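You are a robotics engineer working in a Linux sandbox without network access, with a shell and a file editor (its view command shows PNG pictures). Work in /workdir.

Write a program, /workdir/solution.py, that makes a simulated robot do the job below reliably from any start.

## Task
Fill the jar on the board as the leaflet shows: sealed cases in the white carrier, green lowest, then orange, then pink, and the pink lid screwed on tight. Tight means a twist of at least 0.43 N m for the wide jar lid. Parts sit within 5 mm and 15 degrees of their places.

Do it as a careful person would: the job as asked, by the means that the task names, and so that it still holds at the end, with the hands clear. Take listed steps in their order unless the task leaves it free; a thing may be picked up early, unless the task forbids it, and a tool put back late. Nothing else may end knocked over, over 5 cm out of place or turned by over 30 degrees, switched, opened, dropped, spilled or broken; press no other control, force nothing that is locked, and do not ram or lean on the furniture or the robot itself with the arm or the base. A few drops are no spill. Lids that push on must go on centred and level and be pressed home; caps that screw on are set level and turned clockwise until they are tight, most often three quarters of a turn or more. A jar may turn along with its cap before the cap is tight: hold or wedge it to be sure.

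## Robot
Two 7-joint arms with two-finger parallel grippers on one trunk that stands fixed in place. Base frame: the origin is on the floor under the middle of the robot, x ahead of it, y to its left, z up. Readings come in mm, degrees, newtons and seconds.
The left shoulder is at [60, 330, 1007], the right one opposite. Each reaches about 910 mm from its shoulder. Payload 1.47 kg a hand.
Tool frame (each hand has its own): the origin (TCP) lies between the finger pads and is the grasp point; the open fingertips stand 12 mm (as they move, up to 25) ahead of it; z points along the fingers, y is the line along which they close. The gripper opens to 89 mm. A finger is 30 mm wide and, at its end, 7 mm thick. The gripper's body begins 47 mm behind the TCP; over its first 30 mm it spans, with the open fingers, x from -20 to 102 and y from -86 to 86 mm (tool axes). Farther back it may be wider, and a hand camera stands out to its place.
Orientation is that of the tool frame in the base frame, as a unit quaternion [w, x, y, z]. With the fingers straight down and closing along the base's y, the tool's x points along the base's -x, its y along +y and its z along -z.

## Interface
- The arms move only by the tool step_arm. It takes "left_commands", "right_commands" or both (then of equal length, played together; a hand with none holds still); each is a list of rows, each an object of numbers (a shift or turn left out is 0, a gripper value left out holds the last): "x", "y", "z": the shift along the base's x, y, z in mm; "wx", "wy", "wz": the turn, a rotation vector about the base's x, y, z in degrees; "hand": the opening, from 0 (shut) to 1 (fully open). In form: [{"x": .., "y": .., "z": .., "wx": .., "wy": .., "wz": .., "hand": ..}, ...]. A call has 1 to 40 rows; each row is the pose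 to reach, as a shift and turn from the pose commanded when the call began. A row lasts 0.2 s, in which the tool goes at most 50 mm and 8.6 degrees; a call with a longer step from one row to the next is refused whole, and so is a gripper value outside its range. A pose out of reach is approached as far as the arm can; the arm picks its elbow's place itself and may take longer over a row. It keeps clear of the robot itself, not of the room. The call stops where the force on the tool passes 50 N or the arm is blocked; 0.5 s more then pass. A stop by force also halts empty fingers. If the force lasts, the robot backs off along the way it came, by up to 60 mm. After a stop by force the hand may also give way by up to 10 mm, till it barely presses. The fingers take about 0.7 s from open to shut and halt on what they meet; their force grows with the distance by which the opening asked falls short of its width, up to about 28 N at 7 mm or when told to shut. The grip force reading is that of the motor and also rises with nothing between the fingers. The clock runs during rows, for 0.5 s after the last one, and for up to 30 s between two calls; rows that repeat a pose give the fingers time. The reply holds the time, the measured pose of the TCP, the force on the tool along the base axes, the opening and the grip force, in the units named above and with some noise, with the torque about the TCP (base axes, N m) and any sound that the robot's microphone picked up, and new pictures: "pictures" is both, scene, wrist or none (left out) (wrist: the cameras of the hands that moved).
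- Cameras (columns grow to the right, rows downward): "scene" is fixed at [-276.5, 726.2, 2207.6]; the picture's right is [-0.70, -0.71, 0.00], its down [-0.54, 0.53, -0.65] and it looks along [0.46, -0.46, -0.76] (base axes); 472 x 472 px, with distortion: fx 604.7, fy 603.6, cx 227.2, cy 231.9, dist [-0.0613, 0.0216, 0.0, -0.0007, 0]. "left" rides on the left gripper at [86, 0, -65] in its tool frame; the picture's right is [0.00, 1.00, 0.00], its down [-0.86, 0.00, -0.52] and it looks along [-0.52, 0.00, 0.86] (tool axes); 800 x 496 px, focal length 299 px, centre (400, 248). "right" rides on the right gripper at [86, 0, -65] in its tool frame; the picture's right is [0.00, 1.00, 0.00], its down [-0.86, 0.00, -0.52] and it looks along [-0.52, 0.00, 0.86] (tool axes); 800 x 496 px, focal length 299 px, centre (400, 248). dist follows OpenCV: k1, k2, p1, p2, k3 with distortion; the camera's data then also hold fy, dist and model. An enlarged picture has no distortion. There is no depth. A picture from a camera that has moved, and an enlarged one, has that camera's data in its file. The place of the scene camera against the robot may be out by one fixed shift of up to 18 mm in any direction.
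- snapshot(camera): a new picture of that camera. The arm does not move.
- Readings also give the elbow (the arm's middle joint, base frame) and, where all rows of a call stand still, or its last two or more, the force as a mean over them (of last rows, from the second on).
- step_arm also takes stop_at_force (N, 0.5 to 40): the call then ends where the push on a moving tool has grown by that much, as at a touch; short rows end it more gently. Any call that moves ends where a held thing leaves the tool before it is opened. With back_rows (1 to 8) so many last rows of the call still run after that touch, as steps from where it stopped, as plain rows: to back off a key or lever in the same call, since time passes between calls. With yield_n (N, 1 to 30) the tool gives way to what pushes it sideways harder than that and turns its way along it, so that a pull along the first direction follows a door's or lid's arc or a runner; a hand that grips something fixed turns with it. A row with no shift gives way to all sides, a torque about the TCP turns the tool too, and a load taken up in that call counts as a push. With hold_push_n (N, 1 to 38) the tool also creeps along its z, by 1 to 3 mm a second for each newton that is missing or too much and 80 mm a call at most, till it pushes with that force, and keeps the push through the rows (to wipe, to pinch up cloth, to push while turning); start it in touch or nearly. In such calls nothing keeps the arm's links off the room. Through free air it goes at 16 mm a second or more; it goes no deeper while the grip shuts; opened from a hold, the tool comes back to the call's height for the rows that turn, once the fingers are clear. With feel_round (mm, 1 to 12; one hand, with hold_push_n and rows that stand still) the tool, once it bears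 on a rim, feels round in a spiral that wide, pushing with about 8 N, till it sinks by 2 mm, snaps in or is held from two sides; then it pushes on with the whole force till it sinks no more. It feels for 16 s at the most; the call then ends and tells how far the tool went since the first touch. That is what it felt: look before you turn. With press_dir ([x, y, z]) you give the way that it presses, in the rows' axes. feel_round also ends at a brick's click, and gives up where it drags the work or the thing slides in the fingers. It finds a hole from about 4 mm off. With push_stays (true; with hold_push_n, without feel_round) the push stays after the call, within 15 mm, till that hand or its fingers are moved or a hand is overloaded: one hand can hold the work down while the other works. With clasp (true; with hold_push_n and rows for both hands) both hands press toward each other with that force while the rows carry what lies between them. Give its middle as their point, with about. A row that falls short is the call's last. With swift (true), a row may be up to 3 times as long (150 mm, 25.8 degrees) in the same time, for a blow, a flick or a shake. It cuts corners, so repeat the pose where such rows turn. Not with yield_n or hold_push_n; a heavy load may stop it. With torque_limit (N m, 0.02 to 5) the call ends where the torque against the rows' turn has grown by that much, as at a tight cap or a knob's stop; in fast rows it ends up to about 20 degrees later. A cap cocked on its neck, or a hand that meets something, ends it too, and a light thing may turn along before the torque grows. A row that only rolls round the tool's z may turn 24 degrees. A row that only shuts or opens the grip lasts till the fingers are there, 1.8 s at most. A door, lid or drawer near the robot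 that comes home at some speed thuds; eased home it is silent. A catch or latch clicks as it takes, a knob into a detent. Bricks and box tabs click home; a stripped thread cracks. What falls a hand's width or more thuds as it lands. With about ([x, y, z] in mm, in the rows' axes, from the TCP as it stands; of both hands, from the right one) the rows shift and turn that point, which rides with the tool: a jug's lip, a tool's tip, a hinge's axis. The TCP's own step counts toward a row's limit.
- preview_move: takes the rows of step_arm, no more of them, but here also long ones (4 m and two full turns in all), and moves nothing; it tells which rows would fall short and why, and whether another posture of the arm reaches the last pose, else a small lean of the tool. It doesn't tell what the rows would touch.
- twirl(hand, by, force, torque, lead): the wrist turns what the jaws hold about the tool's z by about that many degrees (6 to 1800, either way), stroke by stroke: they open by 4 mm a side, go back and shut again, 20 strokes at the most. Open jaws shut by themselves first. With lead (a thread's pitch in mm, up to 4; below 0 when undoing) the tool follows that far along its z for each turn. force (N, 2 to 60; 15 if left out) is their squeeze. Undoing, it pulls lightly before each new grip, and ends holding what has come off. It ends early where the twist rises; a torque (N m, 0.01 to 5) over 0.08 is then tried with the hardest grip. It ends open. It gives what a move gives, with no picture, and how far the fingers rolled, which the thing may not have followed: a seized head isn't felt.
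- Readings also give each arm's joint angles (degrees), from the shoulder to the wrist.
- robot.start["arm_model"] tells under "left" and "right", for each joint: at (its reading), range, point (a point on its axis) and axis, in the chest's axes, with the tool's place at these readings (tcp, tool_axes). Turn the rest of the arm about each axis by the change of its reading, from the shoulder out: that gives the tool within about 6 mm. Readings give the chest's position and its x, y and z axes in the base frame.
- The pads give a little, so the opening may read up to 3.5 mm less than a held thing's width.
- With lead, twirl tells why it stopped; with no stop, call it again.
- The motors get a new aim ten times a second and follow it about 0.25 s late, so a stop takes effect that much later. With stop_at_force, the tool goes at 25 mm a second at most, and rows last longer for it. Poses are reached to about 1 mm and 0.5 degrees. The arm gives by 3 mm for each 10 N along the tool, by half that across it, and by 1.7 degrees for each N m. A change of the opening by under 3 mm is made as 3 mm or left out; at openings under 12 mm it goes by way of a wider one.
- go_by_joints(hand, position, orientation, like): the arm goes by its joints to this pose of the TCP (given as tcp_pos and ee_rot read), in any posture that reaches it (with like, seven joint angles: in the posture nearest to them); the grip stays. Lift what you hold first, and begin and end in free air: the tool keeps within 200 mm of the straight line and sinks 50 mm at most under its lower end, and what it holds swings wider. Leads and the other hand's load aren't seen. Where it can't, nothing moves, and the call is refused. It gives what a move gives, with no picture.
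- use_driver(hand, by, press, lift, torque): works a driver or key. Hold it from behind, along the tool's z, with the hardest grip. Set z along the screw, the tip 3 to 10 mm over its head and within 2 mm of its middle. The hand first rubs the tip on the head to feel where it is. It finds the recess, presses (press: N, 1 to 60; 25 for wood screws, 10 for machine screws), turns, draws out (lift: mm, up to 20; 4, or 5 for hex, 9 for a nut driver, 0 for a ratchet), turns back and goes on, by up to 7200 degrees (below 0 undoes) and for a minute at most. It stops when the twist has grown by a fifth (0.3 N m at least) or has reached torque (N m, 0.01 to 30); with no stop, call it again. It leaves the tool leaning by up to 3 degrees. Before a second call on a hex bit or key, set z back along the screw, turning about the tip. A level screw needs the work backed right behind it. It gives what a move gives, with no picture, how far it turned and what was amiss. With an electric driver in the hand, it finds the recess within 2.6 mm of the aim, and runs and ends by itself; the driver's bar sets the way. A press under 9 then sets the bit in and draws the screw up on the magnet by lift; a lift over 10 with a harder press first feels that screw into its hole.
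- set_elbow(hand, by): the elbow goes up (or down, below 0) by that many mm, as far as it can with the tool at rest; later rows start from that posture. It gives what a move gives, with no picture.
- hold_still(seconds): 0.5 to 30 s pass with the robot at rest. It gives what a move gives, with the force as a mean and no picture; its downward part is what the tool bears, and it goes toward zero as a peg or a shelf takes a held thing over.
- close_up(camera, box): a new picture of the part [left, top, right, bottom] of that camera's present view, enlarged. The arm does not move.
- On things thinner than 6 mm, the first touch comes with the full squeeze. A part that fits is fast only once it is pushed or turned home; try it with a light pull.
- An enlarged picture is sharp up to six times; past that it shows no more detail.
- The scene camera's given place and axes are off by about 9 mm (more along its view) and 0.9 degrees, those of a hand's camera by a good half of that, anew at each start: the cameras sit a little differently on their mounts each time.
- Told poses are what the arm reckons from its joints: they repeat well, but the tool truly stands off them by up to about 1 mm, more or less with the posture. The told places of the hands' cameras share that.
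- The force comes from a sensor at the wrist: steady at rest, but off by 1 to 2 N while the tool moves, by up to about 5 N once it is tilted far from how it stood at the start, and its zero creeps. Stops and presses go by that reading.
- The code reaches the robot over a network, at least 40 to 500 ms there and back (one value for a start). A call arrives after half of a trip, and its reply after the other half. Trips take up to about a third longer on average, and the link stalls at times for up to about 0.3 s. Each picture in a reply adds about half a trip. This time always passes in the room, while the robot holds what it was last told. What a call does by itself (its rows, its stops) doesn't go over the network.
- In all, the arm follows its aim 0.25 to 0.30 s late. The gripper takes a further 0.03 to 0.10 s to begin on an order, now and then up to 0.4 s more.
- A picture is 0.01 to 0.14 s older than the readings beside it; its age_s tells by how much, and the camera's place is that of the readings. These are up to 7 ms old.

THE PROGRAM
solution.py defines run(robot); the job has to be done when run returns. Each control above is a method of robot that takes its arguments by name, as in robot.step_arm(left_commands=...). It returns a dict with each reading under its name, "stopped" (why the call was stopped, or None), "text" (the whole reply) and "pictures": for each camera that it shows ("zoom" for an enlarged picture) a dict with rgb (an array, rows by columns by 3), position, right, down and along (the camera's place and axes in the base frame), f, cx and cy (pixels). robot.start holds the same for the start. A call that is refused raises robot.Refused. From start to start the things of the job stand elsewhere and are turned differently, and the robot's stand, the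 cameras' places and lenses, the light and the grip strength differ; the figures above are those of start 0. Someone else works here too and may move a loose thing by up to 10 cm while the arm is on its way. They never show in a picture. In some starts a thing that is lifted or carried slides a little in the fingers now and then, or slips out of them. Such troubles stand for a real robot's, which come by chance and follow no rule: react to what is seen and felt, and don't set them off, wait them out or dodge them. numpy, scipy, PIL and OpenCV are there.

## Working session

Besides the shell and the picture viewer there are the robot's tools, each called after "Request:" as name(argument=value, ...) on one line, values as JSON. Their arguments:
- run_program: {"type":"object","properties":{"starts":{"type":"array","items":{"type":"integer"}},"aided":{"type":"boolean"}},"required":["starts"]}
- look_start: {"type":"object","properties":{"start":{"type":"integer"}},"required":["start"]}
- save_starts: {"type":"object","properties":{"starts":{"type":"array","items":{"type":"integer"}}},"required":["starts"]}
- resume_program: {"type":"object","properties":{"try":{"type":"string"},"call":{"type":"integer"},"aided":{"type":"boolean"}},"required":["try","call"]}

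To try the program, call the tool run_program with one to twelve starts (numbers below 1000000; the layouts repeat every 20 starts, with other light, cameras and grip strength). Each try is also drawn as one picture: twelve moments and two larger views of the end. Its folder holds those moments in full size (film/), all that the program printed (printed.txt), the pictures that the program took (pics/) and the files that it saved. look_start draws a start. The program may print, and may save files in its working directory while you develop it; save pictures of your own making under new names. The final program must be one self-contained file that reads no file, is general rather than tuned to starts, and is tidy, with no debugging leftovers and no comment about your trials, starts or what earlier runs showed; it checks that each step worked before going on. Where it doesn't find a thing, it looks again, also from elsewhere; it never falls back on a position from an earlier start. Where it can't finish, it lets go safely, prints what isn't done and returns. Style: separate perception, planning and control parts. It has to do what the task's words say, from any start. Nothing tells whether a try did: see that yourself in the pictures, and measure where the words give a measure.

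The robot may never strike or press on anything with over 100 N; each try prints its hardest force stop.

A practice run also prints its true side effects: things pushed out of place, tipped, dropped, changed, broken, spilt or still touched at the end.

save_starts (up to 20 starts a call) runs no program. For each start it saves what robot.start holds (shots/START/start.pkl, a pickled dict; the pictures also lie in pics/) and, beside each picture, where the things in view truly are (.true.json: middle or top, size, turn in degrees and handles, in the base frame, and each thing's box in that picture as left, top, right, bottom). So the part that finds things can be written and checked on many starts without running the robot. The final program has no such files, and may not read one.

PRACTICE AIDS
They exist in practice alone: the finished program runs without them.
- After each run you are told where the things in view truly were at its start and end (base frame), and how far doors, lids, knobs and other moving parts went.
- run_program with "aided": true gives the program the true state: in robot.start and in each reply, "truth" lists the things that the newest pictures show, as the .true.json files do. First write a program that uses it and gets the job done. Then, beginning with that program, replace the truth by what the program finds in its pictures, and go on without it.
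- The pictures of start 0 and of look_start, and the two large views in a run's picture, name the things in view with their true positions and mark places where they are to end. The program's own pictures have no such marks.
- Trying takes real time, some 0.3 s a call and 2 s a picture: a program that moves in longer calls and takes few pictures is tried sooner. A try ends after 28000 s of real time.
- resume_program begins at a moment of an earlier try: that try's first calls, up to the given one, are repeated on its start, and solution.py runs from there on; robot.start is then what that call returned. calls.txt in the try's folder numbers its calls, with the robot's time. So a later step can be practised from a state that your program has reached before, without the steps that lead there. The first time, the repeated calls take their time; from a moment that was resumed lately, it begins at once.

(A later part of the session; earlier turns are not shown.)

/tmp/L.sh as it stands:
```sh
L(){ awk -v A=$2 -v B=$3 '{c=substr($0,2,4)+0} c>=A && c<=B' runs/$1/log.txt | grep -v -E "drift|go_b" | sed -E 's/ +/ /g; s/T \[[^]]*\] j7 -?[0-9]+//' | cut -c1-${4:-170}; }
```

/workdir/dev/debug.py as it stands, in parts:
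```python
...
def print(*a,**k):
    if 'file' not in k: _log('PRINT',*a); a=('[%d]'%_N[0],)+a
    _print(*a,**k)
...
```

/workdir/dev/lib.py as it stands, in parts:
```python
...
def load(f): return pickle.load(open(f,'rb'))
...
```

View /workdir/runs/031_start676/film.png

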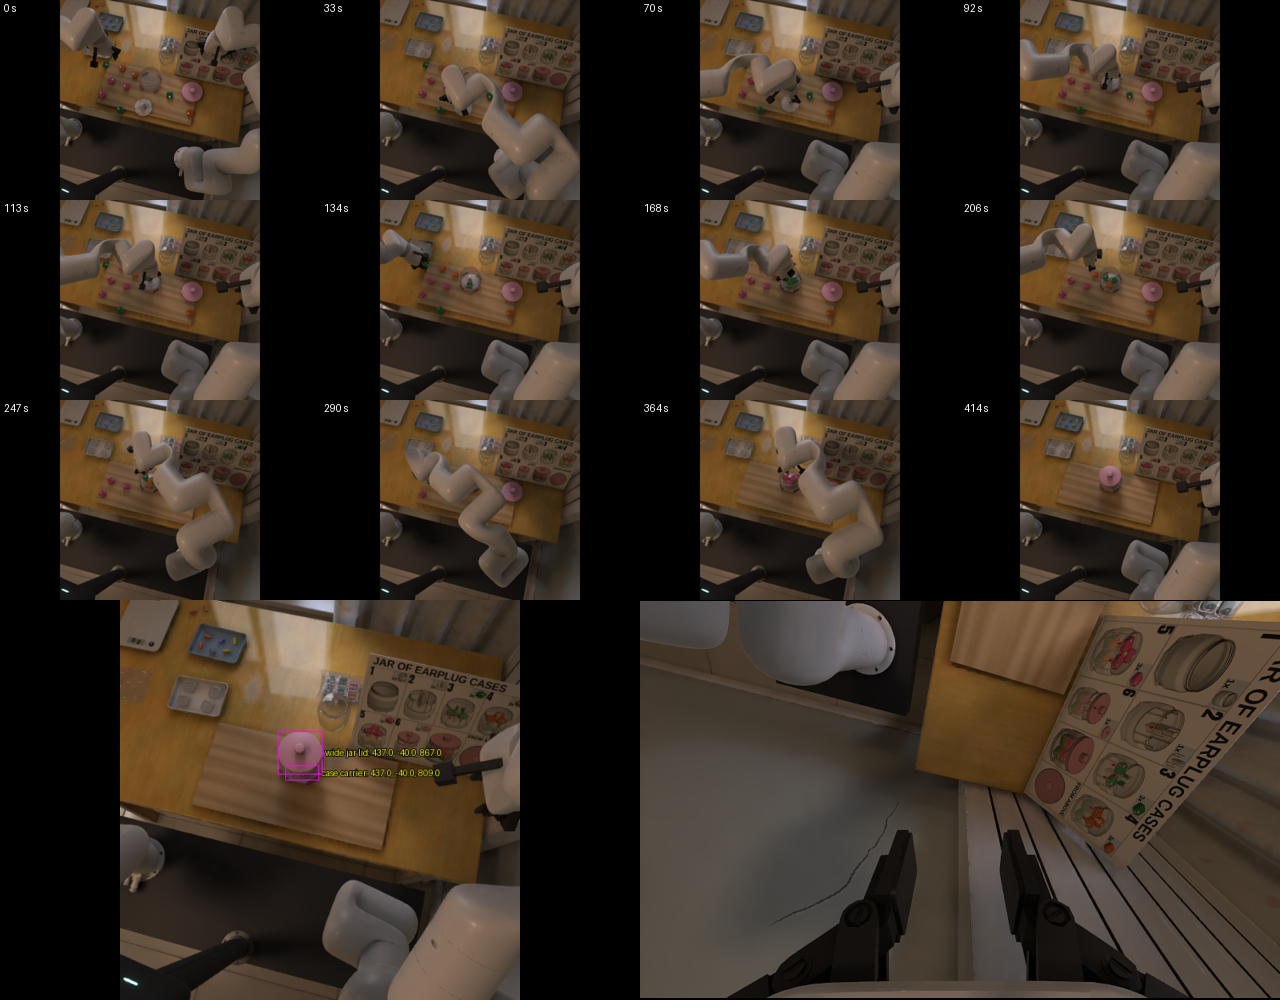

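```bash
cd /workdir; cat src/b_parts.py; cat src/j_control.py; ls shots/0 shots/0/pics; head -c 900 shots/0/pics/*right*.true.json
```

```text
# ---- The parts and the gripper -------------------------------------------------------

# Board frame: origin on its top under the jar's axis, x across the board away from the robot.
BOARD_X, BOARD_Y, BOARD_THICKNESS = (-195.0, 75.0), (-280.0, 280.0), 11.0
JAR_HEIGHT, JAR_FLOOR, JAR_MOUTH, JAR_RADIUS = 98.0, 4.0, 54.0, 63.0
JAR_BODY = spindle([(JAR_RADIUS, 0), (JAR_RADIUS, 80), (58, JAR_HEIGHT)], 24)
JAR_FOOT = spindle([(60.6, 0), (60.6, JAR_FLOOR)], 8, phase=22.5)
CHOCKS = [Solid(Pose.level([0, 0, 0], angle).apply(grid((57, 67), (-17.5, 17.5), (0, 7))))
          for angle in (45, 135, 225, 315)]
BOARD_SLAB = box(BOARD_X, BOARD_Y, (-BOARD_THICKNESS, 0))
TABLE = box((-600, 600), (-900, 900), (-100, -BOARD_THICKNESS))
# The fittings of the workplace: leaflet stand, stock jar, tray and wall.
FITTINGS = [Solid(np.r_[grid((85, 300), (-550, -122), [-11]), grid((182, 300), (-550, -122), [257])]),
            spindle([(46, -11), (46, 122)], 16, (168, -58, 0)),
            box((88, 215), (268, 445), (-11, 12)),
            box((-600, 600), (-900, -540), (-11, 900))]

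# Carrier frame: origin under the middle of its disc, x through the middle of a bay.
CARRIER_HEIGHT, CARRIER_FLOOR = 89.0, 3.0
BAYS, BAY_ANGLES, BAY_RADIUS = range(3), (0.0, 120.0, 240.0), 27.5
CARRIER_DISC = spindle([(50.5, 0), (50.5, CARRIER_FLOOR)], 60)
CARRIER_POST = spindle([(15.1, CARRIER_FLOOR), (15.1, 57)], 3, phase=60)
CARRIER_KNOB = spindle([(6.4, 57), (8, 87), (6.9, CARRIER_HEIGHT)], 24)
CARRIER_SPACE = spindle([(52, 0), (52, 60)], 16)
CARRIER_PINS = [spindle([(1.85, CARRIER_FLOOR), (1.85, 59), (0.9, 60)], 8,
                        turn([0, 0, angle]) @ [44.3, side * 18.25, 0])
                for angle in BAY_ANGLES for side in (1, -1)]

# Lid frame: origin in the middle of its lower rim.
LID_SKIRT, LID_HEIGHT = 18.0, 42.0
LID_TIGHT, LID_PITCH = 0.43, 3.5  # N m, and mm a turn
LID_LOOSE, LID_HOME = 88.8, 85.2  # height of its rim over the board when set on the jar, and when tight
LID_CAP = spindle([(59.1, 0), (59.35, LID_SKIRT - 1.1), (58.2, LID_SKIRT)], 60)
LID_KNOB = spindle([(13.5, LID_SKIRT), (14, LID_HEIGHT - 3), (11.5, LID_HEIGHT)], 24)

# Case frame: origin in its middle, x toward the sealed side, z through the sealed top.
CASE_WIDTH, CASE_HEIGHT = 34.7, 18.2
CASE_WEIGHT, CARRIER_WEIGHT, JAR_WEIGHT = 0.08, 0.35, 1.0  # N
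LAYERS = ("green", "orange", "pink")


def rounded_box(half_width, half_height, corner, edge, corner_step=18, edge_step=30):
    corners = []
    for quarter, swing, rise, side in itertools.product(range(4), range(0, 91, corner_step), range(0, 91, edge_step),
                                                        (1, -1)):
        middle = (half_width - corner) * np.sqrt(2) * heading(45 + 90 * quarter)
        radius = corner - edge + edge * np.cos(np.radians(rise))
        height = half_height - edge + edge * np.sin(np.radians(rise))
        corners.append(middle + radius * heading(90 * quarter + swing) + side * height * UP)
    return Solid(corners)


CASE_BODY = rounded_box(CASE_WIDTH / 2, CASE_HEIGHT / 2, 7.3, 3.0)
CASE_BLOCK = rounded_box(CASE_WIDTH / 2, CASE_HEIGHT / 2, 7.3, 3.0, 45, 90)  # coarser, for a case that is in the way


@dataclass(eq=False)
class Part:
    """What the hand has to know of a kind of part."""
    solids: list
    middle: float   # height of its middle in its own frame
    radius: float   # of a ball about that middle that holds all of it
    width: float    # between the fingers that hold it
    opening: float  # of the fingers on their way to it

    def __post_init__(self):
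        self.wires = np.concatenate([solid.wires() for solid in self.solids])
        self.footprint = np.linalg.norm(self.wires[:, :2], axis=1).max()


CASE = Part([CASE_BODY], 0.0, 26.0, CASE_WIDTH, 45.0)
CARRIER = Part([CARRIER_DISC, CARRIER_POST, CARRIER_KNOB] + CARRIER_PINS, 35.0, 62.0, 15.7, 34.0)
LID = Part([LID_CAP, LID_KNOB], 14.0, 62.0, 27.5, 46.0)
PARTS = {"carrier": CARRIER, "lid": LID, **dict.fromkeys(LAYERS, CASE)}

# The leaflet shows the carrier with one bay toward the robot.
CARRIER_SEATS = [Pose.level([0, 0, JAR_FLOOR], 180.0 + angle) for angle in BAY_ANGLES]


def case_seat(layer, bay):
    """The place of a case in the carrier's frame, with its seal outward."""
    angle = BAY_ANGLES[bay]
    return Pose.level(BAY_RADIUS * heading(angle) + (CARRIER_FLOOR + (layer + 0.5) * CASE_HEIGHT) * UP, angle)


# Tool frame: origin between the pads, x toward the camera, z along the fingers.
FULL_OPENING = 88.8
DOWN = turn([0, 180, 0])
HAND_BODY = [box((-22, 22), (-52, 52), (-80, -47)), box((-60, 45), (-52, 52), (-250, -80)),
             box((72, 106), (-22, 22), (-100, -58)), box((20, 100), (-12, 12), (-125, -75))]


def fingertip(opening):
    """How far the fingertips stand ahead of the TCP."""
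    return 25.0 - (opening / 2 - 10.0) ** 2 / 89.0


def finger_solids(opening):
    """Pad, back plate and links of both fingers."""
    inner, tip = opening / 2, fingertip(opening)
    pad = grid((-15.2, 15.2), (inner, inner + 7), (tip - 40, tip))
    plate = grid((-8, 8), (inner, inner + 14), (tip - 42, tip - 11))
    links = np.r_[grid((-8, 8), (inner, inner + 15.5), [tip - 41]), grid((-8, 8), (10, 59 + opening / 3), (-47, -77))]
    return [Solid(corners * [1, side, 1]) for side in (1, -1) for corners in (pad, plate, links)]
# =====================================================================================
# Control
# =====================================================================================


class Trouble(Exception):
    """A step did not go as planned; the message says how."""


class Refused(Trouble):
    """The robot would not make a move, and stayed where it was."""


class Arm:
    """One arm with its gripper, its camera and what it holds."""

    ROW_KEYS = ("x", "y", "z", "wx", "wy", "wz")

    def __init__(self, robot, name):
        self.robot, self.name = robot, name
        lens = robot.start["pictures"][name]
        self.lens = lens["f"], np.array([lens["cx"], lens["cy"]]), np.array(lens["rgb"].shape[1::-1])
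        self.mount, self.finger_pictures = NOMINAL_MOUNT, []
        self.board_chroma = (0.25, -0.32)
        self.held = self.grip = None  # the thing in the fingers, and the tool's pose in its frame
        self.read(robot.start)
        self.aim = self.pose  # the pose last commanded, from which rows count

    def read(self, reply):
        w, x, y, z = reply[self.name + "_ee_rot"]
        self.pose = Pose(reply[self.name + "_tcp_pos"], Rotation.from_quat([x, y, z, w]).as_matrix())
        self.joints = np.array(reply[self.name + "_joint angles"], float)
        self.opening = float(reply[self.name + "_opening"])

    def command(self, control, goal, **arguments):
        """Make one call that should end at the goal; returns its reply."""
        try:
            reply = getattr(self.robot, control)(**arguments)
        except self.robot.Refused as refusal:
            raise Refused(f"the {self.name} arm refused a move: {refusal}") from None
        self.read(reply)
        self.aim = goal if goal and not reply["stopped"] and self.pose.near(goal, 3, 2) else self.pose
        if self.held:
            self.held.pose = self.pose * self.grip.inverse()
            if self.opening < self.held.part.width - 6:
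                lost = self.release(self.held.part.width + 4.5)  # lest the fingers keep hold of something else
                raise Trouble(f"the {lost.name} slipped out of the fingers")
        return reply

    def arrive(self, goal):
        if not self.pose.near(goal, 5, 3):
            raise Trouble(f"the {self.name} arm was stopped short of its goal")

    def swing(self, goal, joints):
        """Go by the joints through free air."""
        x, y, z, w = Rotation.from_matrix(goal.R).as_quat().tolist()
        self.command("go_by_joints", goal, hand=self.name, position=goal.p.tolist(), orientation=[w, x, y, z],
                     like=joints.tolist())
        self.arrive(goal)

    def rows(self, poses, stride):
        rows, here = [], self.aim
        for pose in poses:
            step = here.step_to(pose)
            count = int(max(np.linalg.norm(step[:3]) / stride, np.linalg.norm(step[3:]) / 6.0)) + 1
            rows += [dict(zip(self.ROW_KEYS, self.aim.step_to(at).tolist())) for at in here.way_to(pose, count)]
            here = pose
        return {self.name + "_commands": rows}

    def glide(self, *poses):
        """Go straight from pose to pose."""
        goal = poses[-1]
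        reply = self.command("step_arm", goal, **self.rows(poses, 28.0))
        if not reply["stopped"] and self.aim is not goal and self.pose.near(goal, 20, 8):
            self.command("step_arm", goal, **self.rows([goal], 28.0))
        self.arrive(goal)

    def feel(self, goal, force):
        """Go slowly toward a goal till something pushes back; returns how far short of it that was."""
        self.command("step_arm", goal, stop_at_force=force, **self.rows([goal], 5.0))
        return float(np.linalg.norm(self.pose.p - goal.p))

    def rub(self, goal, force):
        """Keep pressing along the fingers while going to a goal."""
        rows = self.rows([self.aim] * 5 + self.aim.way_to(goal, 8) + [goal], 5.0)
        self.command("step_arm", None, hold_push_n=force, **rows)

    def settle(self):
        """Press along the fingers and feel round till what they hold sinks."""
        self.command("step_arm", None, hold_push_n=8, feel_round=8, **{self.name + "_commands": [{}] * 40})

    def screw(self, angle, torque, lead):
        """Turn what is between the fingers clockwise; returns the twist at which it stopped, or zero."""
        reply = self.command("twirl", None, hand=self.name, by=angle, force=20, torque=torque,
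                             lead=float(np.copysign(lead, angle)))
        why = reply["stopped"] or ""
        reached = re.search(r"([\d.]+) N m", why)
        return torque if "torque asked" in why else float(reached[1]) if reached else 0.0

    def weigh(self):
        """The downward force on the tool at rest."""
        return -self.command("hold_still", self.aim, seconds=1.0)[self.name + "_ft_force"][2]

    def set_opening(self, opening):
        if abs(opening - self.opening) > 2:
            self.command("step_arm", self.aim, **{self.name + "_commands": [{"hand": opening / FULL_OPENING}]})

    def seize(self, thing, grip):
        self.set_opening(max(thing.part.width - 11, 0))
        if abs(self.opening - thing.part.width) > 3:
            self.set_opening(thing.part.opening)
            raise Trouble(f"the fingers did not close on the {thing.name}")
        self.held, self.grip = thing, grip

    def release(self, opening):
        thing, self.held = self.held, None
        self.set_opening(opening)
        return thing

    def view(self, picture):
        told = Pose(picture["position"], Rotation.from_matrix(np.c_[picture["right"], picture["down"],
                                                                     picture["along"]]).as_matrix())
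        self.pose = told * NOMINAL_MOUNT.inverse()
        screens = [(solid, self.pose) for solid in finger_solids(self.opening)]
        return View(picture, self.pose * self.mount, screens, self.board_chroma)

    def look(self):
        """The camera's whole view. With the fingers wide open, it also tells where the camera sits."""
        picture = self.robot.snapshot(camera=self.name)["pictures"][self.name]
        if self.opening > FULL_OPENING - 1.5 and len(self.finger_pictures) < 3:
            fit = measure_mount(self.finger_pictures + [picture])
            if fit.support > 0.6:
                self.mount = fit.pose
                self.finger_pictures.append(picture)
        return self.view(picture)

    def look_at(self, point, radius):
        """An enlarged view of a ball about a point."""
        focal, centre, size = self.lens
        q = (self.pose * self.mount).local(point)
        half = size / size[1] * np.clip(radius * focal * np.linalg.norm(q) / q[2] ** 2, size[1] / 12, size[1] / 2)
        middle = np.clip(centre + focal * q[:2] / q[2], half, size - half)
        reply = self.robot.close_up(camera=self.name, box=np.r_[middle - half, middle + half].tolist())
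        return self.view(reply["pictures"]["zoom"])
shots/0:
pics
start.pkl

shots/0/pics:
000_left.json
000_left.png
000_left.true.json
000_right.json
000_right.png
000_right.true.json
000_scene.json
000_scene.png
000_scene.true.json
{"time_s": 0.0, "things": [{"name": "case carrier", "centre": [484.0, -2.0, 805.0], "size": [101.0, 101.0, 89.0], "yaw": -87.0, "tilt": 0, "foot_top_z": [761.0, 850.0], "box": [467, 195, 546, 274]}, {"name": "sealed case", "centre": [603.0, 265.0, 770.0], "size": [35.0, 35.0, 18.0], "yaw": -7.0, "tilt": 0, "foot_top_z": [761.0, 779.0], "box": [627, 278, 658, 299]}, {"name": "sealed case", "centre": [663.0, 281.0, 770.0], "size": [35.0, 35.0, 18.0], "yaw": 120.0, "tilt": 0, "foot_top_z": [761.0, 779.0], "box": [624, 303, 650, 325]}, {"name": "sealed case", "centre": [518.0, -104.0, 770.0], "size": [35.0, 35.0, 18.0], "yaw": 33.0, "tilt": 0, "foot_top_z": [761.0, 779.0], "box": [420, 234, 447, 261]}, {"name": "sealed case", "centre": [705.0, 121.0, 770.0], "size": [35.0, 35.0, 18.0], "yaw": -103.0, "tilt": 0, "foot_top_z": [761.0, 779.0], "box": [533, 320, 541, 338]}, {"name": "sealed case
```

```bash
cd /workdir; for s in 672 673 674 675 676 677 678 679 680 681 682 683; do echo "== $s"; grep -E "CARRIER|find_lid_on_jar sup 0\.[4-9]|twir|centre_carrier" runs/031_start$s/log.txt | tail -5 | cut -c1-190; done; cat exp/res.py; cat runs/031_start681/printed.txt | tail -5
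```

```text
== 672
[198 370.8] ===== centre_carrier
[210 390.2]    CARRIER [0.2 1.4 0.2] yaw 0.1 tilt 0.0 off
[225 419.3]    find_lid_on_jar sup 0.54 [-0.5  0.4 89.1] yaw -0.0 tilt 0.2
[226 437.7] l twir  [487.2  10.5 896. ] err [0. 0. 0. 0. 0. 0.] open 41.2 F [-0.2, -0.2, 0.2] T [0.01, -0.02, 0.01] j7 -69 the twist at the wrist rose to the torque asked for fingers rolled:
[228 438.9]    find_lid_on_jar sup 0.51 [-1.8 -0.6 85.4] yaw -0.0 tilt 0.1
== 673
[142 256.9]    CARRIER [ 0.2  0.9 -0.3] yaw -0.8 tilt 0.0 
[207 382.8]    CARRIER [0.3 0.5 0.5] yaw -1.2 tilt 0.0 
[223 415.6]    find_lid_on_jar sup 0.52 [ 0.3  0.2 87.8] yaw 0.0 tilt 0.3
[224 434.6] r twir  [536.9 -39.8 896.4] err [0. 0. 0. 0. 0. 0.] open 41.5 F [-0.1, 0.2, 0.4] T [-0.02, -0.04, -0.01] j7 136 it turns too hard, or the strokes slip, at about 0.53 N m fingers 
[226 435.6]    find_lid_on_jar sup 0.50 [ 0.4 -0.4 84.1] yaw 0.0 tilt 0.3
== 674
[186 343.5]    CARRIER [-0.1 -1.1  0.1] yaw 0.1 tilt 0.0 
[241 432.8]    CARRIER [-0.4 -0.3  0.3] yaw 0.0 tilt 0.0 
[256 460.8]    find_lid_on_jar sup 0.56 [ 0.3 -0.7 87.8] yaw 0.0 tilt 0.4
[257 480.0] l twir  [436.3  59.8 895.9] err [0. 0. 0. 0. 0. 0.] open 41.4 F [-0.2, 0.2, 0.0] T [-0.02, -0.04, 0.0] j7 -133 the twist at the wrist rose to the torque asked for fingers rolled:
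[259 481.1]    find_lid_on_jar sup 0.56 [ 0.5 -1.4 84.6] yaw -0.0 tilt 0.3
== 675
[255 518.2] ===== centre_carrier
[267 536.5]    CARRIER [-0.6  0.5  0.5] yaw -0.8 tilt 0.0 
[283 562.5]    find_lid_on_jar sup 0.52 [-1.4  1.2 88.8] yaw -0.0 tilt 0.5
[284 580.4] r twir  [637.1  10.1 895.5] err [0. 0. 0. 0. 0. 0.] open 41.2 F [0.1, 0.0, 0.0] T [0.02, 0.03, 0.0] j7 74 the twist at the wrist rose to the torque asked for fingers rolled: 265.
[286 582.0]    find_lid_on_jar sup 0.59 [-0.2  1.2 84.9] yaw -0.0 tilt 0.3
== 676
[197 335.9] ===== centre_carrier
[210 363.9]    CARRIER [ 0.2 -0.5  0.3] yaw -0.1 tilt 0.0 
[225 389.0]    find_lid_on_jar sup 0.52 [ 0.4  0.7 88. ] yaw -0.0 tilt 0.4
[226 406.9] r twir  [437.1 -41.  894.8] err [0. 0. 0. 0. 0. 0.] open 41.3 F [-0.2, 0.2, -0.2] T [-0.02, -0.03, -0.02] j7 91 the twist at the wrist rose to the torque asked for fingers rolled
[228 407.8]    find_lid_on_jar sup 0.63 [ 0.6  0.1 84.6] yaw 0.0 tilt 0.2
== 677
[243 430.1] ===== centre_carrier
[255 448.9]    CARRIER [ 0.5 -0.2 -0. ] yaw 0.0 tilt 0.0 
[272 480.9]    find_lid_on_jar sup 0.50 [ 1.1  0.9 88.2] yaw 0.0 tilt 0.1
[273 515.7] r twir  [487.   59.6 896.2] err [0. 0. 0. 0. 0. 0.] open 41.2 F [-0.7, -0.5, -0.1] T [0.05, -0.14, -0.01] j7 35 the twist at the wrist rose to the torque asked for fingers rolled
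[275 516.8]    find_lid_on_jar sup 0.71 [ 2.   2.4 85. ] yaw 0.0 tilt 0.1
== 678
[399 815.6]    CARRIER [ 0.6 -1.   0.1] yaw -0.1 tilt 0.0 
[430 882.8]    CARRIER [ 0.4 -0.8  0.6] yaw -0.4 tilt 0.0 
[445 908.8]    find_lid_on_jar sup 0.53 [-0.8  1.  88.9] yaw -0.0 tilt 0.4
[446 927.3] l twir  [488.1  59.8 896.6] err [0. 0. 0. 0. 0. 0.] open 41.2 F [0.2, 0.5, -0.4] T [-0.08, 0.03, 0.02] j7 -92 the twist at the wrist rose to the torque asked for fingers rolled: 
[448 928.4]    find_lid_on_jar sup 0.55 [-1.9 -0.4 85.4] yaw 0.0 tilt 0.1
== 679
[211 357.0]    CARRIER [ 0.4  0.2 -0.3] yaw -0.2 tilt 0.0 
[282 468.3]    CARRIER [-0.1  0.3 -0.3] yaw -0.1 tilt 0.0 
[298 499.3]    find_lid_on_jar sup 0.56 [ 0.2  0.6 87.8] yaw 0.0 tilt 0.0
[299 528.5] r twir  [436.8 -90.  901.3] err [0. 0. 0. 0. 0. 0.] open 41.2 F [-0.5, -0.1, 0.2] T [0.0, -0.08, -0.01] j7 -12 it turns too hard, or the strokes slip, at about 0.50 N m fingers r
[301 529.5]    find_lid_on_jar sup 0.73 [ 0.5  0.8 84.2] yaw 0.0 tilt 0.2
== 680
[ 29  64.9]    CARRIER [ 0.8 -0.2 -0.1] yaw -0.0 tilt 0.0 
[186 316.2]    CARRIER [0.3 0.  0.4] yaw -0.4 tilt 0.0 
[202 349.0]    find_lid_on_jar sup 0.51 [-0.7 -0.  88.9] yaw 0.0 tilt 0.3
[203 368.1] r twir  [637.7   9.4 896.2] err [0. 0. 0. 0. 0. 0.] open 41.2 F [0.1, 0.0, -0.1] T [0.0, 0.01, 0.0] j7 131 it turns too hard, or the strokes slip, at about 0.52 N m fingers rolle
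[205 368.9]    find_lid_on_jar sup 0.52 [-0.9 -1.2 85.4] yaw -0.0 tilt 0.0
== 681
[219 370.1] ===== centre_carrier
[231 384.9]    CARRIER [ 0.5  0.4 -0.1] yaw -0.5 tilt 0.0 
[247 409.9]    find_lid_on_jar sup 0.57 [-1.7  0.7 89.1] yaw -0.0 tilt 0.1
[248 429.2] r twir  [588.  -39.6 898.5] err [0. 0. 0. 0. 0. 0.] open 41.0 F [-0.2, -0.5, -0.2] T [0.09, -0.04, 0.0] j7 143 it turns too hard, or the strokes slip, at about 0.52 N m fingers r
[250 430.2]    find_lid_on_jar sup 0.54 [-2.4  0.2 85.5] yaw 0.0 tilt 0.2
== 682
[ 29  61.1]    CARRIER [ 0.5  1.1 -0.5] yaw -0.1 tilt 0.0 
[218 364.5]    CARRIER [0.4 0.9 0.2] yaw -0.6 tilt 0.0 
[233 390.0]    find_lid_on_jar sup 0.57 [-0.9  0.4 88.8] yaw 0.0 tilt 0.2
[234 407.7] r twir  [437.8 -40.8 896.5] err [0. 0. 0. 0. 0. 0.] open 41.1 F [0.7, -0.2, -0.2] T [0.02, 0.12, 0.0] j7 94 the twist at the wrist rose to the torque asked for fingers rolled: 23
[236 408.5]    find_lid_on_jar sup 0.64 [-0.6 -0.  85.3] yaw 0.0 tilt 0.1
== 683
[187 315.1] ===== centre_carrier
[199 330.4]    CARRIER [-0.6 -0.4  0.1] yaw -0.2 tilt 0.0 
[214 355.1]    find_lid_on_jar sup 0.53 [-0.8  0.4 88.4] yaw 0.0 tilt 0.2
[215 373.3] r twir  [486.5  59.  896.6] err [0. 0. 0. 0. 0. 0.] open 41.1 F [0.1, -0.3, -0.2] T [0.05, 0.01, 0.0] j7 68 the twist at the wrist rose to the torque asked for fingers rolled: 26
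[217 374.3]    find_lid_on_jar sup 0.66 [-0.4  0.2 85.1] yaw 0.0 tilt 0.1
def RESUME(robot):
    job=_restore(robot,'/workdir/runs/025_start602/ck/165.pkl'); job.troubled=True
    n=len(job.scene.packed)
    while step := next(filter(job.may_try, job.agenda()), None):
        job.tried[step.__name__]+=1; job.attempt(step)
        if len(job.scene.packed)>n or _N[0]>330: break
[252] Done: the jar is filled and its lid is tight.
calls 252 robot s 437.6 real s 1140
```

```bash
cd /workdir; cat dev/debug.py | sed -n 1,167p; ls runs/031_start681/ck | sort -n | tail -4; . /tmp/L.sh; L 031_start681 229 252 230; python3 - <<'E'
import pickle
s=pickle.load(open('shots/0/start.pkl','rb'))
print([ (j['range']) for j in s['arm_model']['left']['joints']] if 'joints' in s['arm_model']['left'] else s['arm_model']['left'])
E
```

```text
# ---------------- development layer (not part of the final program) ----------------
import pickle as _pk, time as _time, os as _os, traceback as _tb
np.set_printoptions(suppress=True, precision=1, linewidth=200)
_CAP=[520]; _LOG=[None]; _N=[0]; _T=[0.0]; _TR=[None]
def _log(*a):
    if _LOG[0] is None: _LOG[0]=open('log.txt','w')
    print('[%3d %5.1f]'%(_N[0],_T[0]),*a,file=_LOG[0],flush=True)
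def _ps(p): return '%s yaw %.1f tilt %.1f'%(p.p,p.yaw,p.tilt)
def _strip(r):
    r=dict(r)
    if r.get('pictures'): r['pictures']={k:{a:(b if a!='rgb' else cv2.imencode('.png',b)[1]) for a,b in p.items()} for k,p in r['pictures'].items()}
    return r
class _Proxy:
    def __init__(s,robot,start):
        s._r=robot; s.start=start; s.Refused=robot.Refused; s._f=open('replies.pkl','wb'); _pk.dump(('start',{},_strip(start)),s._f)
    def __getattr__(s,name):
        fn=getattr(s._r,name)
        def call(**kw):
            _N[0]+=1
            if _N[0]>_CAP[0]: raise RuntimeError('call cap')
            try: r=fn(**kw)
            except s.Refused as e:
                _log('REFUSED',name,e); _pk.dump((name,kw,str(e)),s._f); s._f.flush(); raise
            if r.get('truth'): _TR[0]=r['truth']
            _T[0]=r.get('time_s',_T[0]) or _T[0]
            _pk.dump((name,kw,_strip(r)),s._f); s._f.flush()
            return r
        return call
_cmd=Arm.command
def _command(self,control,goal,**kw):
    box={}; rob=self.robot
    class R:
        def __getattr__(s,name):
            if name!=control or box: return getattr(rob,name)
            def f(**k): box['r']=getattr(rob,control)(**k); return box['r']
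            return f
    self.robot=R()
    try: return _cmd(self,control,goal,**kw)
    finally:
        self.robot=rob
        if 'r' in box:
            r=box['r']; n=self.name; t=r['text']
            extra=[l for l in t[t.index('chest axes'):].split('\n')[1:] if not l.startswith(('head pan','stopped in'))] if 'chest axes' in t else []
            e=goal.step_to(self.pose) if goal else np.zeros(6)
            _log(n[0],control[:4],'touch' if 'stop_at_force' in kw else '',self.pose.p,'err',e,'open',self.opening,'F',r[n+'_ft_force'],'T',r[n+'_ft_torque'],'j7 %.0f'%self.joints[6],(r['stopped'] or '')[:70],' '.join(extra).strip() if control!='twirl' else t[t.index('fingers rolled'):].replace('\n','; '))
Arm.command=_command
_view=Arm.view
def _v(self,picture):
    before=self.pose; v=_view(self,picture); _log('   view',self.name[0],'f %.0f'%v.f,'pose drift',before.step_to(self.pose)); return v
Arm.view=_v
_fit=Model.fit; _depth=[0]
def _f(self,views,pose,freedom,*a):
    fit=_fit(self,views,pose,freedom,*a)
    if not _depth[0]: _log('   fit',[k for k,m in MODELS.items() if m.bodies is self.bodies],'sup %.2f'%fit.support,_ps(fit.pose),'moved',pose.step_to(fit.pose))
    return fit
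Model.fit=_f
_spot=Scene.spot
def _s(self,view,kind,within):
    _depth[0]+=1
    try: fits=_spot(self,view,kind,within)
    finally: _depth[0]-=1
    for f in fits:
        if f.support>0: _log('   spot',kind,'sup %.2f'%f.support,_ps(f.pose),'rested',self.rested(Thing(kind,f.pose),view.camera.p).p,'seal %.2f'%sealed(view,kind,f.pose) if kind in LAYERS else '')
    return fits
Scene.spot=_s
_rb=Scene.read_bays
def _rbw(self,view,carrier,*a):
    _depth[0]+=1; _SE.clear()
    try: _rb(self,view,carrier,*a)
    finally: _depth[0]-=1
    _log('   BAYS',len(self.packed),' | '.join(_SE))
_SE=[]; _fs=find_seated
def find_seated(view,colour,seat):
    f=_fs(view,colour,seat); d=seat.inverse()*f.pose
    _SE.append('%s%d: %.0f° %.1f %.1f z%.1f t%.0f s%.2f l%.2f'%(colour[0],round(seat.yaw/120)%3,d.yaw,*d.p,d.tilt,f.support,sealed(view,colour,f.pose))); return f
_cv=carve
def carve(views,colour,*a):
    free,odd=_cv(views,colour,*a); _log('   carve',colour,len(views),'free',free.sum()*8,'odd',odd.sum()*8); return free,odd
Scene.read_bays=_rbw
_gj=Job.look_into_jar
def _gjw(self):
    _gj(self); s=self.scene
    if s.carrier and not s.lid: _log('   CARRIER',_ps(s.carrier_seat(s.carrier.pose).inverse()*s.carrier.pose),'off' if s.off_centre() else '')
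Job.look_into_jar=_gjw
def _wrapfit(name):
    fn=globals()[name]
    def g(*a,**k):
        _depth[0]+=1
        try: fit=fn(*a,**k)
        finally: _depth[0]-=1
        _log('  ',name,'sup %.2f'%fit.support,_ps(fit.pose if name!='measure_mount' else NOMINAL_MOUNT.inverse()*fit.pose)); return fit
    globals()[name]=g
for _n in('fit_jar','find_board','measure_mount','find_lid_on_jar','find_carrier_in_jar','find_held','find_stray'): _wrapfit(_n)
def _wrapplan(name):
    fn=getattr(Planner,name)
    def g(self,*a):
        t=_time.time(); m=fn(self,*a)
        _log('   plan',name,'%.1fs'%(_time.time()-t),m and (m.arm,m.thing.kind,_ps(m.thing.pose),'grip',BAY_GRIPS.index(m.grip) if m.grip in BAY_GRIPS else 'w %.0f slant %.0f tip %s'%(m.thing.part.width,slant(m.thing.pose*m.grip),m.grip.backed(-fingertip(m.thing.part.width)).p),'bay',m.bay,'goal',_ps(m.goal)))
        return m
    setattr(Planner,name,g)
for _n in('case_move','knob_move','unpacking','lifting'): _wrapplan(_n)
def _wrapstroke(name):
    fn=getattr(Planner,name)
    def g(self,*a):
        m=fn(self,*a); _log('   plan',name,m and (m.arm,m.start.p,'to',m.end.p)); return m
    setattr(Planner,name,g)
for _n in('straightening','dragging'): _wrapstroke(_n)
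_print=print
def print(*a,**k):
    if 'file' not in k: _log('PRINT',*a); a=('[%d]'%_N[0],)+a
    _print(*a,**k)
def _dumpable(o):
    if isinstance(o,Pose): return ('Pose',o.p,o.R)
    if isinstance(o,Fit): return ('Fit',o.support,_dumpable(o.pose))
    if isinstance(o,Thing): return ('Thing',o.kind,_dumpable(o.pose))
    if isinstance(o,list): return [_dumpable(x) for x in o]
    if isinstance(o,dict): return {k:_dumpable(x) for k,x in o.items()}
    return o
def _undump(o):
    if isinstance(o,tuple) and len(o)==3 and isinstance(o[0],str) and o[0]=='Pose': return Pose(o[1],o[2])
    if isinstance(o,tuple) and len(o)==3 and isinstance(o[0],str) and o[0]=='Thing': return Thing(o[1],_undump(o[2]))
    if isinstance(o,tuple) and len(o)==3 and isinstance(o[0],str) and o[0]=='Fit': return Fit(_undump(o[2]),o[1])
    if isinstance(o,list): return [_undump(x) for x in o]
    if isinstance(o,dict): return {k:_undump(x) for k,x in o.items()}
    return o
def _checkpoint(job):
    if job.scene.board is None: return
    st=dict(scene=_dumpable(vars(job.scene)),arm=job.arm.name,flags={k:getattr(job,k) for k in('surveyed','tight','troubled')},start=_strip(job.arm.robot.start),
            arms={n:_dumpable({k:(v if k!='finger_pictures' else [0,0,0]) for k,v in vars(a).items() if k!='robot'}) for n,a in job.arms.items()})
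    _os.makedirs('ck',exist_ok=True); _pk.dump(st,open('ck/%d.pkl'%_N[0],'wb'))
def _unstrip(r):
    r=dict(r)
    if r.get('pictures'): r['pictures']={k:{a:(b if a!='rgb' else cv2.imdecode(b,-1)) for a,b in p.items()} for k,p in r['pictures'].items()}
    return r
def _restore(robot,path):
    st=_pk.load(open(path,'rb')); px=_Proxy(robot,_unstrip(st['start'])); job=Job(px)
    vars(job.scene).update(_undump(st['scene'])); vars(job).update(st['flags'])
    job.scene.packed={k:getattr(v,'pose',v) for k,v in job.scene.packed.items()}
    for n,a in st['arms'].items(): vars(job.arms[n]).update(_undump(a))
    job.arm=job.arms[st['arm']]; _N[0]=int(_os.path.basename(path)[:-4])
    return job
_rs=Scene.read_stray
def _rsw(self,views,carrier):
    t=_rs(self,views,carrier)
    T=_TR[0] or []; T=T.get('things',[]) if isinstance(T,dict) else T
    if t: _log('   STRAY',t.kind,t.pose.p,'axis',t.pose.R[:,2].round(2).tolist(),'truth',[(x['centre'],x['yaw'],x['tilt']) for x in T if x['name']=='sealed case' and np.linalg.norm(x['centre']-t.pose.p)<14])
    return t
Scene.read_stray=_rsw
def _wrapstep(name):
    fn=getattr(Job,name)
    def g(self,*a,**k):
        _checkpoint(self); _log('=====',name,*[x for x in a if isinstance(x,(int,str))])
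        try: return fn(self,*a,**k)
        except (ValueError,cv2.error): _log(_tb.format_exc()); raise
    g.__name__=name; setattr(Job,name,g)
for _n in list(TRIES)+['leave']: _wrapstep(_n)
_run=run
def run(robot):
    t0=_time.time()
    try:
        if 'RESUME' in globals(): RESUME(robot)
        else: _run(_Proxy(robot,robot.start))
    except Exception:
        _log(_tb.format_exc()); _print(_tb.format_exc()[-200:])
    _print('calls',_N[0],'robot s',_T[0],'real s %.0f'%(_time.time()-t0))
200.pkl
219.pkl
231.pkl
251.pkl
[229 383.9] l step [588.4 -40.3 925.5] err [-0.5 -0.2 0.3 -0.1 -0.1 0.1] open 33.8 F [-0.1, 0.4, -0.4]  
[231 384.9] find_carrier_in_jar sup 0.59 [ 1.1 -0.4 4.3] yaw -60.4 tilt 0.0
[231 384.9] find_lid_on_jar sup 0.29 [-5.8 -2.6 85.1] yaw -0.0 tilt 7.5
[231 384.9] BAYS 9 p0: -0° 0.6 0.1 z0.2 t1 s0.77 l0.69 | p1: 0° 0.6 0.9 z0.4 t1 s0.80 l0.63 | p2: 0° 0.7 0.5 z-0.1 t0 s0.78 l0.77
[231 384.9] fit_jar sup 0.56 [589.4 -40.2 760.5] yaw 0.6 tilt 0.0
[231 384.9] CARRIER [ 0.5 0.4 -0.1] yaw -0.5 tilt 0.0 
[231 384.9] ===== close_jar
[231 384.9] plan knob_move 0.8s ('right', 'lid', '[ 584.2 -194.8 760.7] yaw 0.0 tilt 0.0', 'grip', 'w 28 slant 0 tip [ 0. 0. 25.]', 'bay', None, 'goal', '[589.4 -40.2 849.3] yaw 0.6 tilt 0.0')
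[234 395.4] r step [ 584.5 -194.6 927.4] err [ 0.3 0.2 1. -0. -0.1 -0.1] open 46.0 F [-0.4, -1.2, 0.0]  
[235 395.4] spot lid sup 0.61 [ 585. -195.3 760.7] yaw -0.0 tilt 0.2 rested [ 585.1 -195.3 760.5] 
[235 395.4] fit ['lid'] sup 0.62 [ 585. -195.3 760.7] yaw 0.5 tilt 0.2 moved [ 0.8 -0.5 -0.1 -0.1 0.1 0.5]
[235 395.4] plan knob_move 0.2s ('right', 'lid', '[ 585. -195.3 760.5] yaw 0.5 tilt 0.0', 'grip', 'w 28 slant 0 tip [ 0. 0. 25.]', 'bay', None, 'goal', '[589.4 -40.2 849.3] yaw 0.6 tilt 0.0')
[236 397.5] r step [ 585.6 -194.7 841.1] err [ 0.6 0.6 0.7 -0.1 0. -0.1] open 46.0 F [0.0, -1.0, 0.0]  
[237 397.5] fit ['lid'] sup 0.64 [ 584.7 -195.1 760.7] yaw 0.6 tilt 0.1 moved [-0.3 0.2 0.1 -0.1 -0. 0. ]
[238 398.6] r step [ 584.9 -194.8 828.6] err [ 0.2 0.3 0.1 -0.1 0. -0.1] open 46.0 F [-0.2, -0.9, -0.2]  
[239 400.0] r step touch [ 584.6 -195.1 811.3] err [-0.1 0. 0.8 -0.1 0.1 -0.1] open 46.0 F [0.0, -1.0, 0.1]  
[240 401.2] r step [ 584.6 -195.1 811.2] err [-0.1 0. 0.7 0. 0.1 -0.1] open 27.7 F [0.1, -0.8, 0.0]  
[241 403.0] r step [ 585. -194.7 926.8] err [-0. 0.6 0.4 -0.1 0.1 -0.1] open 27.7 F [0.1, -1.0, -0.8]  
[243 405.1] find_held sup 0.55 [ 0.5 0.1 50.3] yaw -144.2 tilt 179.8
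[243 405.1] fit_jar sup 0.49 [589.5 -40.8 760.4] yaw 0.6 tilt 0.0
[244 407.1] r step [590.5 -40.3 913.6] err [ 0.5 0.6 -0.1 0. 0.1 -0. ] open 27.7 F [-0.3, -0.8, -0.2]  
[245 408.7] r step touch [590.1 -40.3 900.8] err [ 0.1 0.6 9.3 0. -0. -0.2] open 27.7 F [-0.8, -0.6, 0.1]  stopped in row 5 (right hand): the force on the tool changed by as muc 
[246 409.9] r step [590.3 -40.7 900.8] err [ 0.2 -0.4 0. 0. 0. 0. ] open 46.4 F [-0.2, -1.0, 0.0]  
[247 409.9] find_lid_on_jar sup 0.57 [-1.7 0.7 89.1] yaw -0.0 tilt 0.1
[248 429.2] r twir [588. -39.6 898.5] err [0. 0. 0. 0. 0. 0.] open 41.0 F [-0.2, -0.5, -0.2]  it turns too hard, or the strokes slip, at about 0.52 N m fingers rolled: 269.0; strokes: 3; stopped: it turns too hard, or the strokes 
[249 430.2] r step [588. -39.6 898.5] err [0. 0. 0. 0. 0. 0.] open 46.4 F [0.1, -0.8, -0.1]  
[250 430.2] find_lid_on_jar sup 0.54 [-2.4 0.2 85.5] yaw 0.0 tilt 0.2
[251 431.5] r step [588.4 -39.6 926.1] err [ 0.3 -0.1 0.7 0. 0. 0. ] open 46.4 F [-0.1, -0.8, -0.3]  
[251 431.5] ===== leave
[252 437.6] PRINT Done: the jar is filled and its lid is tight.
{'at': [38.64, -18.29, -15.22, 124.76, -5.04, 72.84, -154.39], 'range': [[-175.0, 175.0], [-116.0, 118.0], [-175.0, 175.0], [-3.0, 181.0], [-175.0, 175.0], [-95.0, 178.0], [-175.0, 175.0]], 'point': [[60.0, 330.0, 0.0], [60.0, 330.0, 0.0], [-11.8, 387.4, 278.2], [34.3, 368.2, 294.1], [353.0, 222.9, 267.8], [353.0, 222.9, 267.8], [421.8, 190.1, 171.0]], 'axis': [[0.0, 0.0, -1.0], [0.6244, 0.7811, 0.0], [0.2452, -0.196, -0.9495], [0.4077, 0.9094, -0.0824], [-0.8624, 0.4132, 0.2925], [0.4325, 0.9016, 0.0016], [-0.0032, -0.0002, 1.0]], 'slides': [False, False, False, False, False, False, False], 'tcp': [422.3, 190.1, 21.2], 'tool_axes': [[-1.0, 0.0004, -0.0032], [0.0004, 1.0, 0.0002], [0.0032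, 0.0002, -1.0]]}
```

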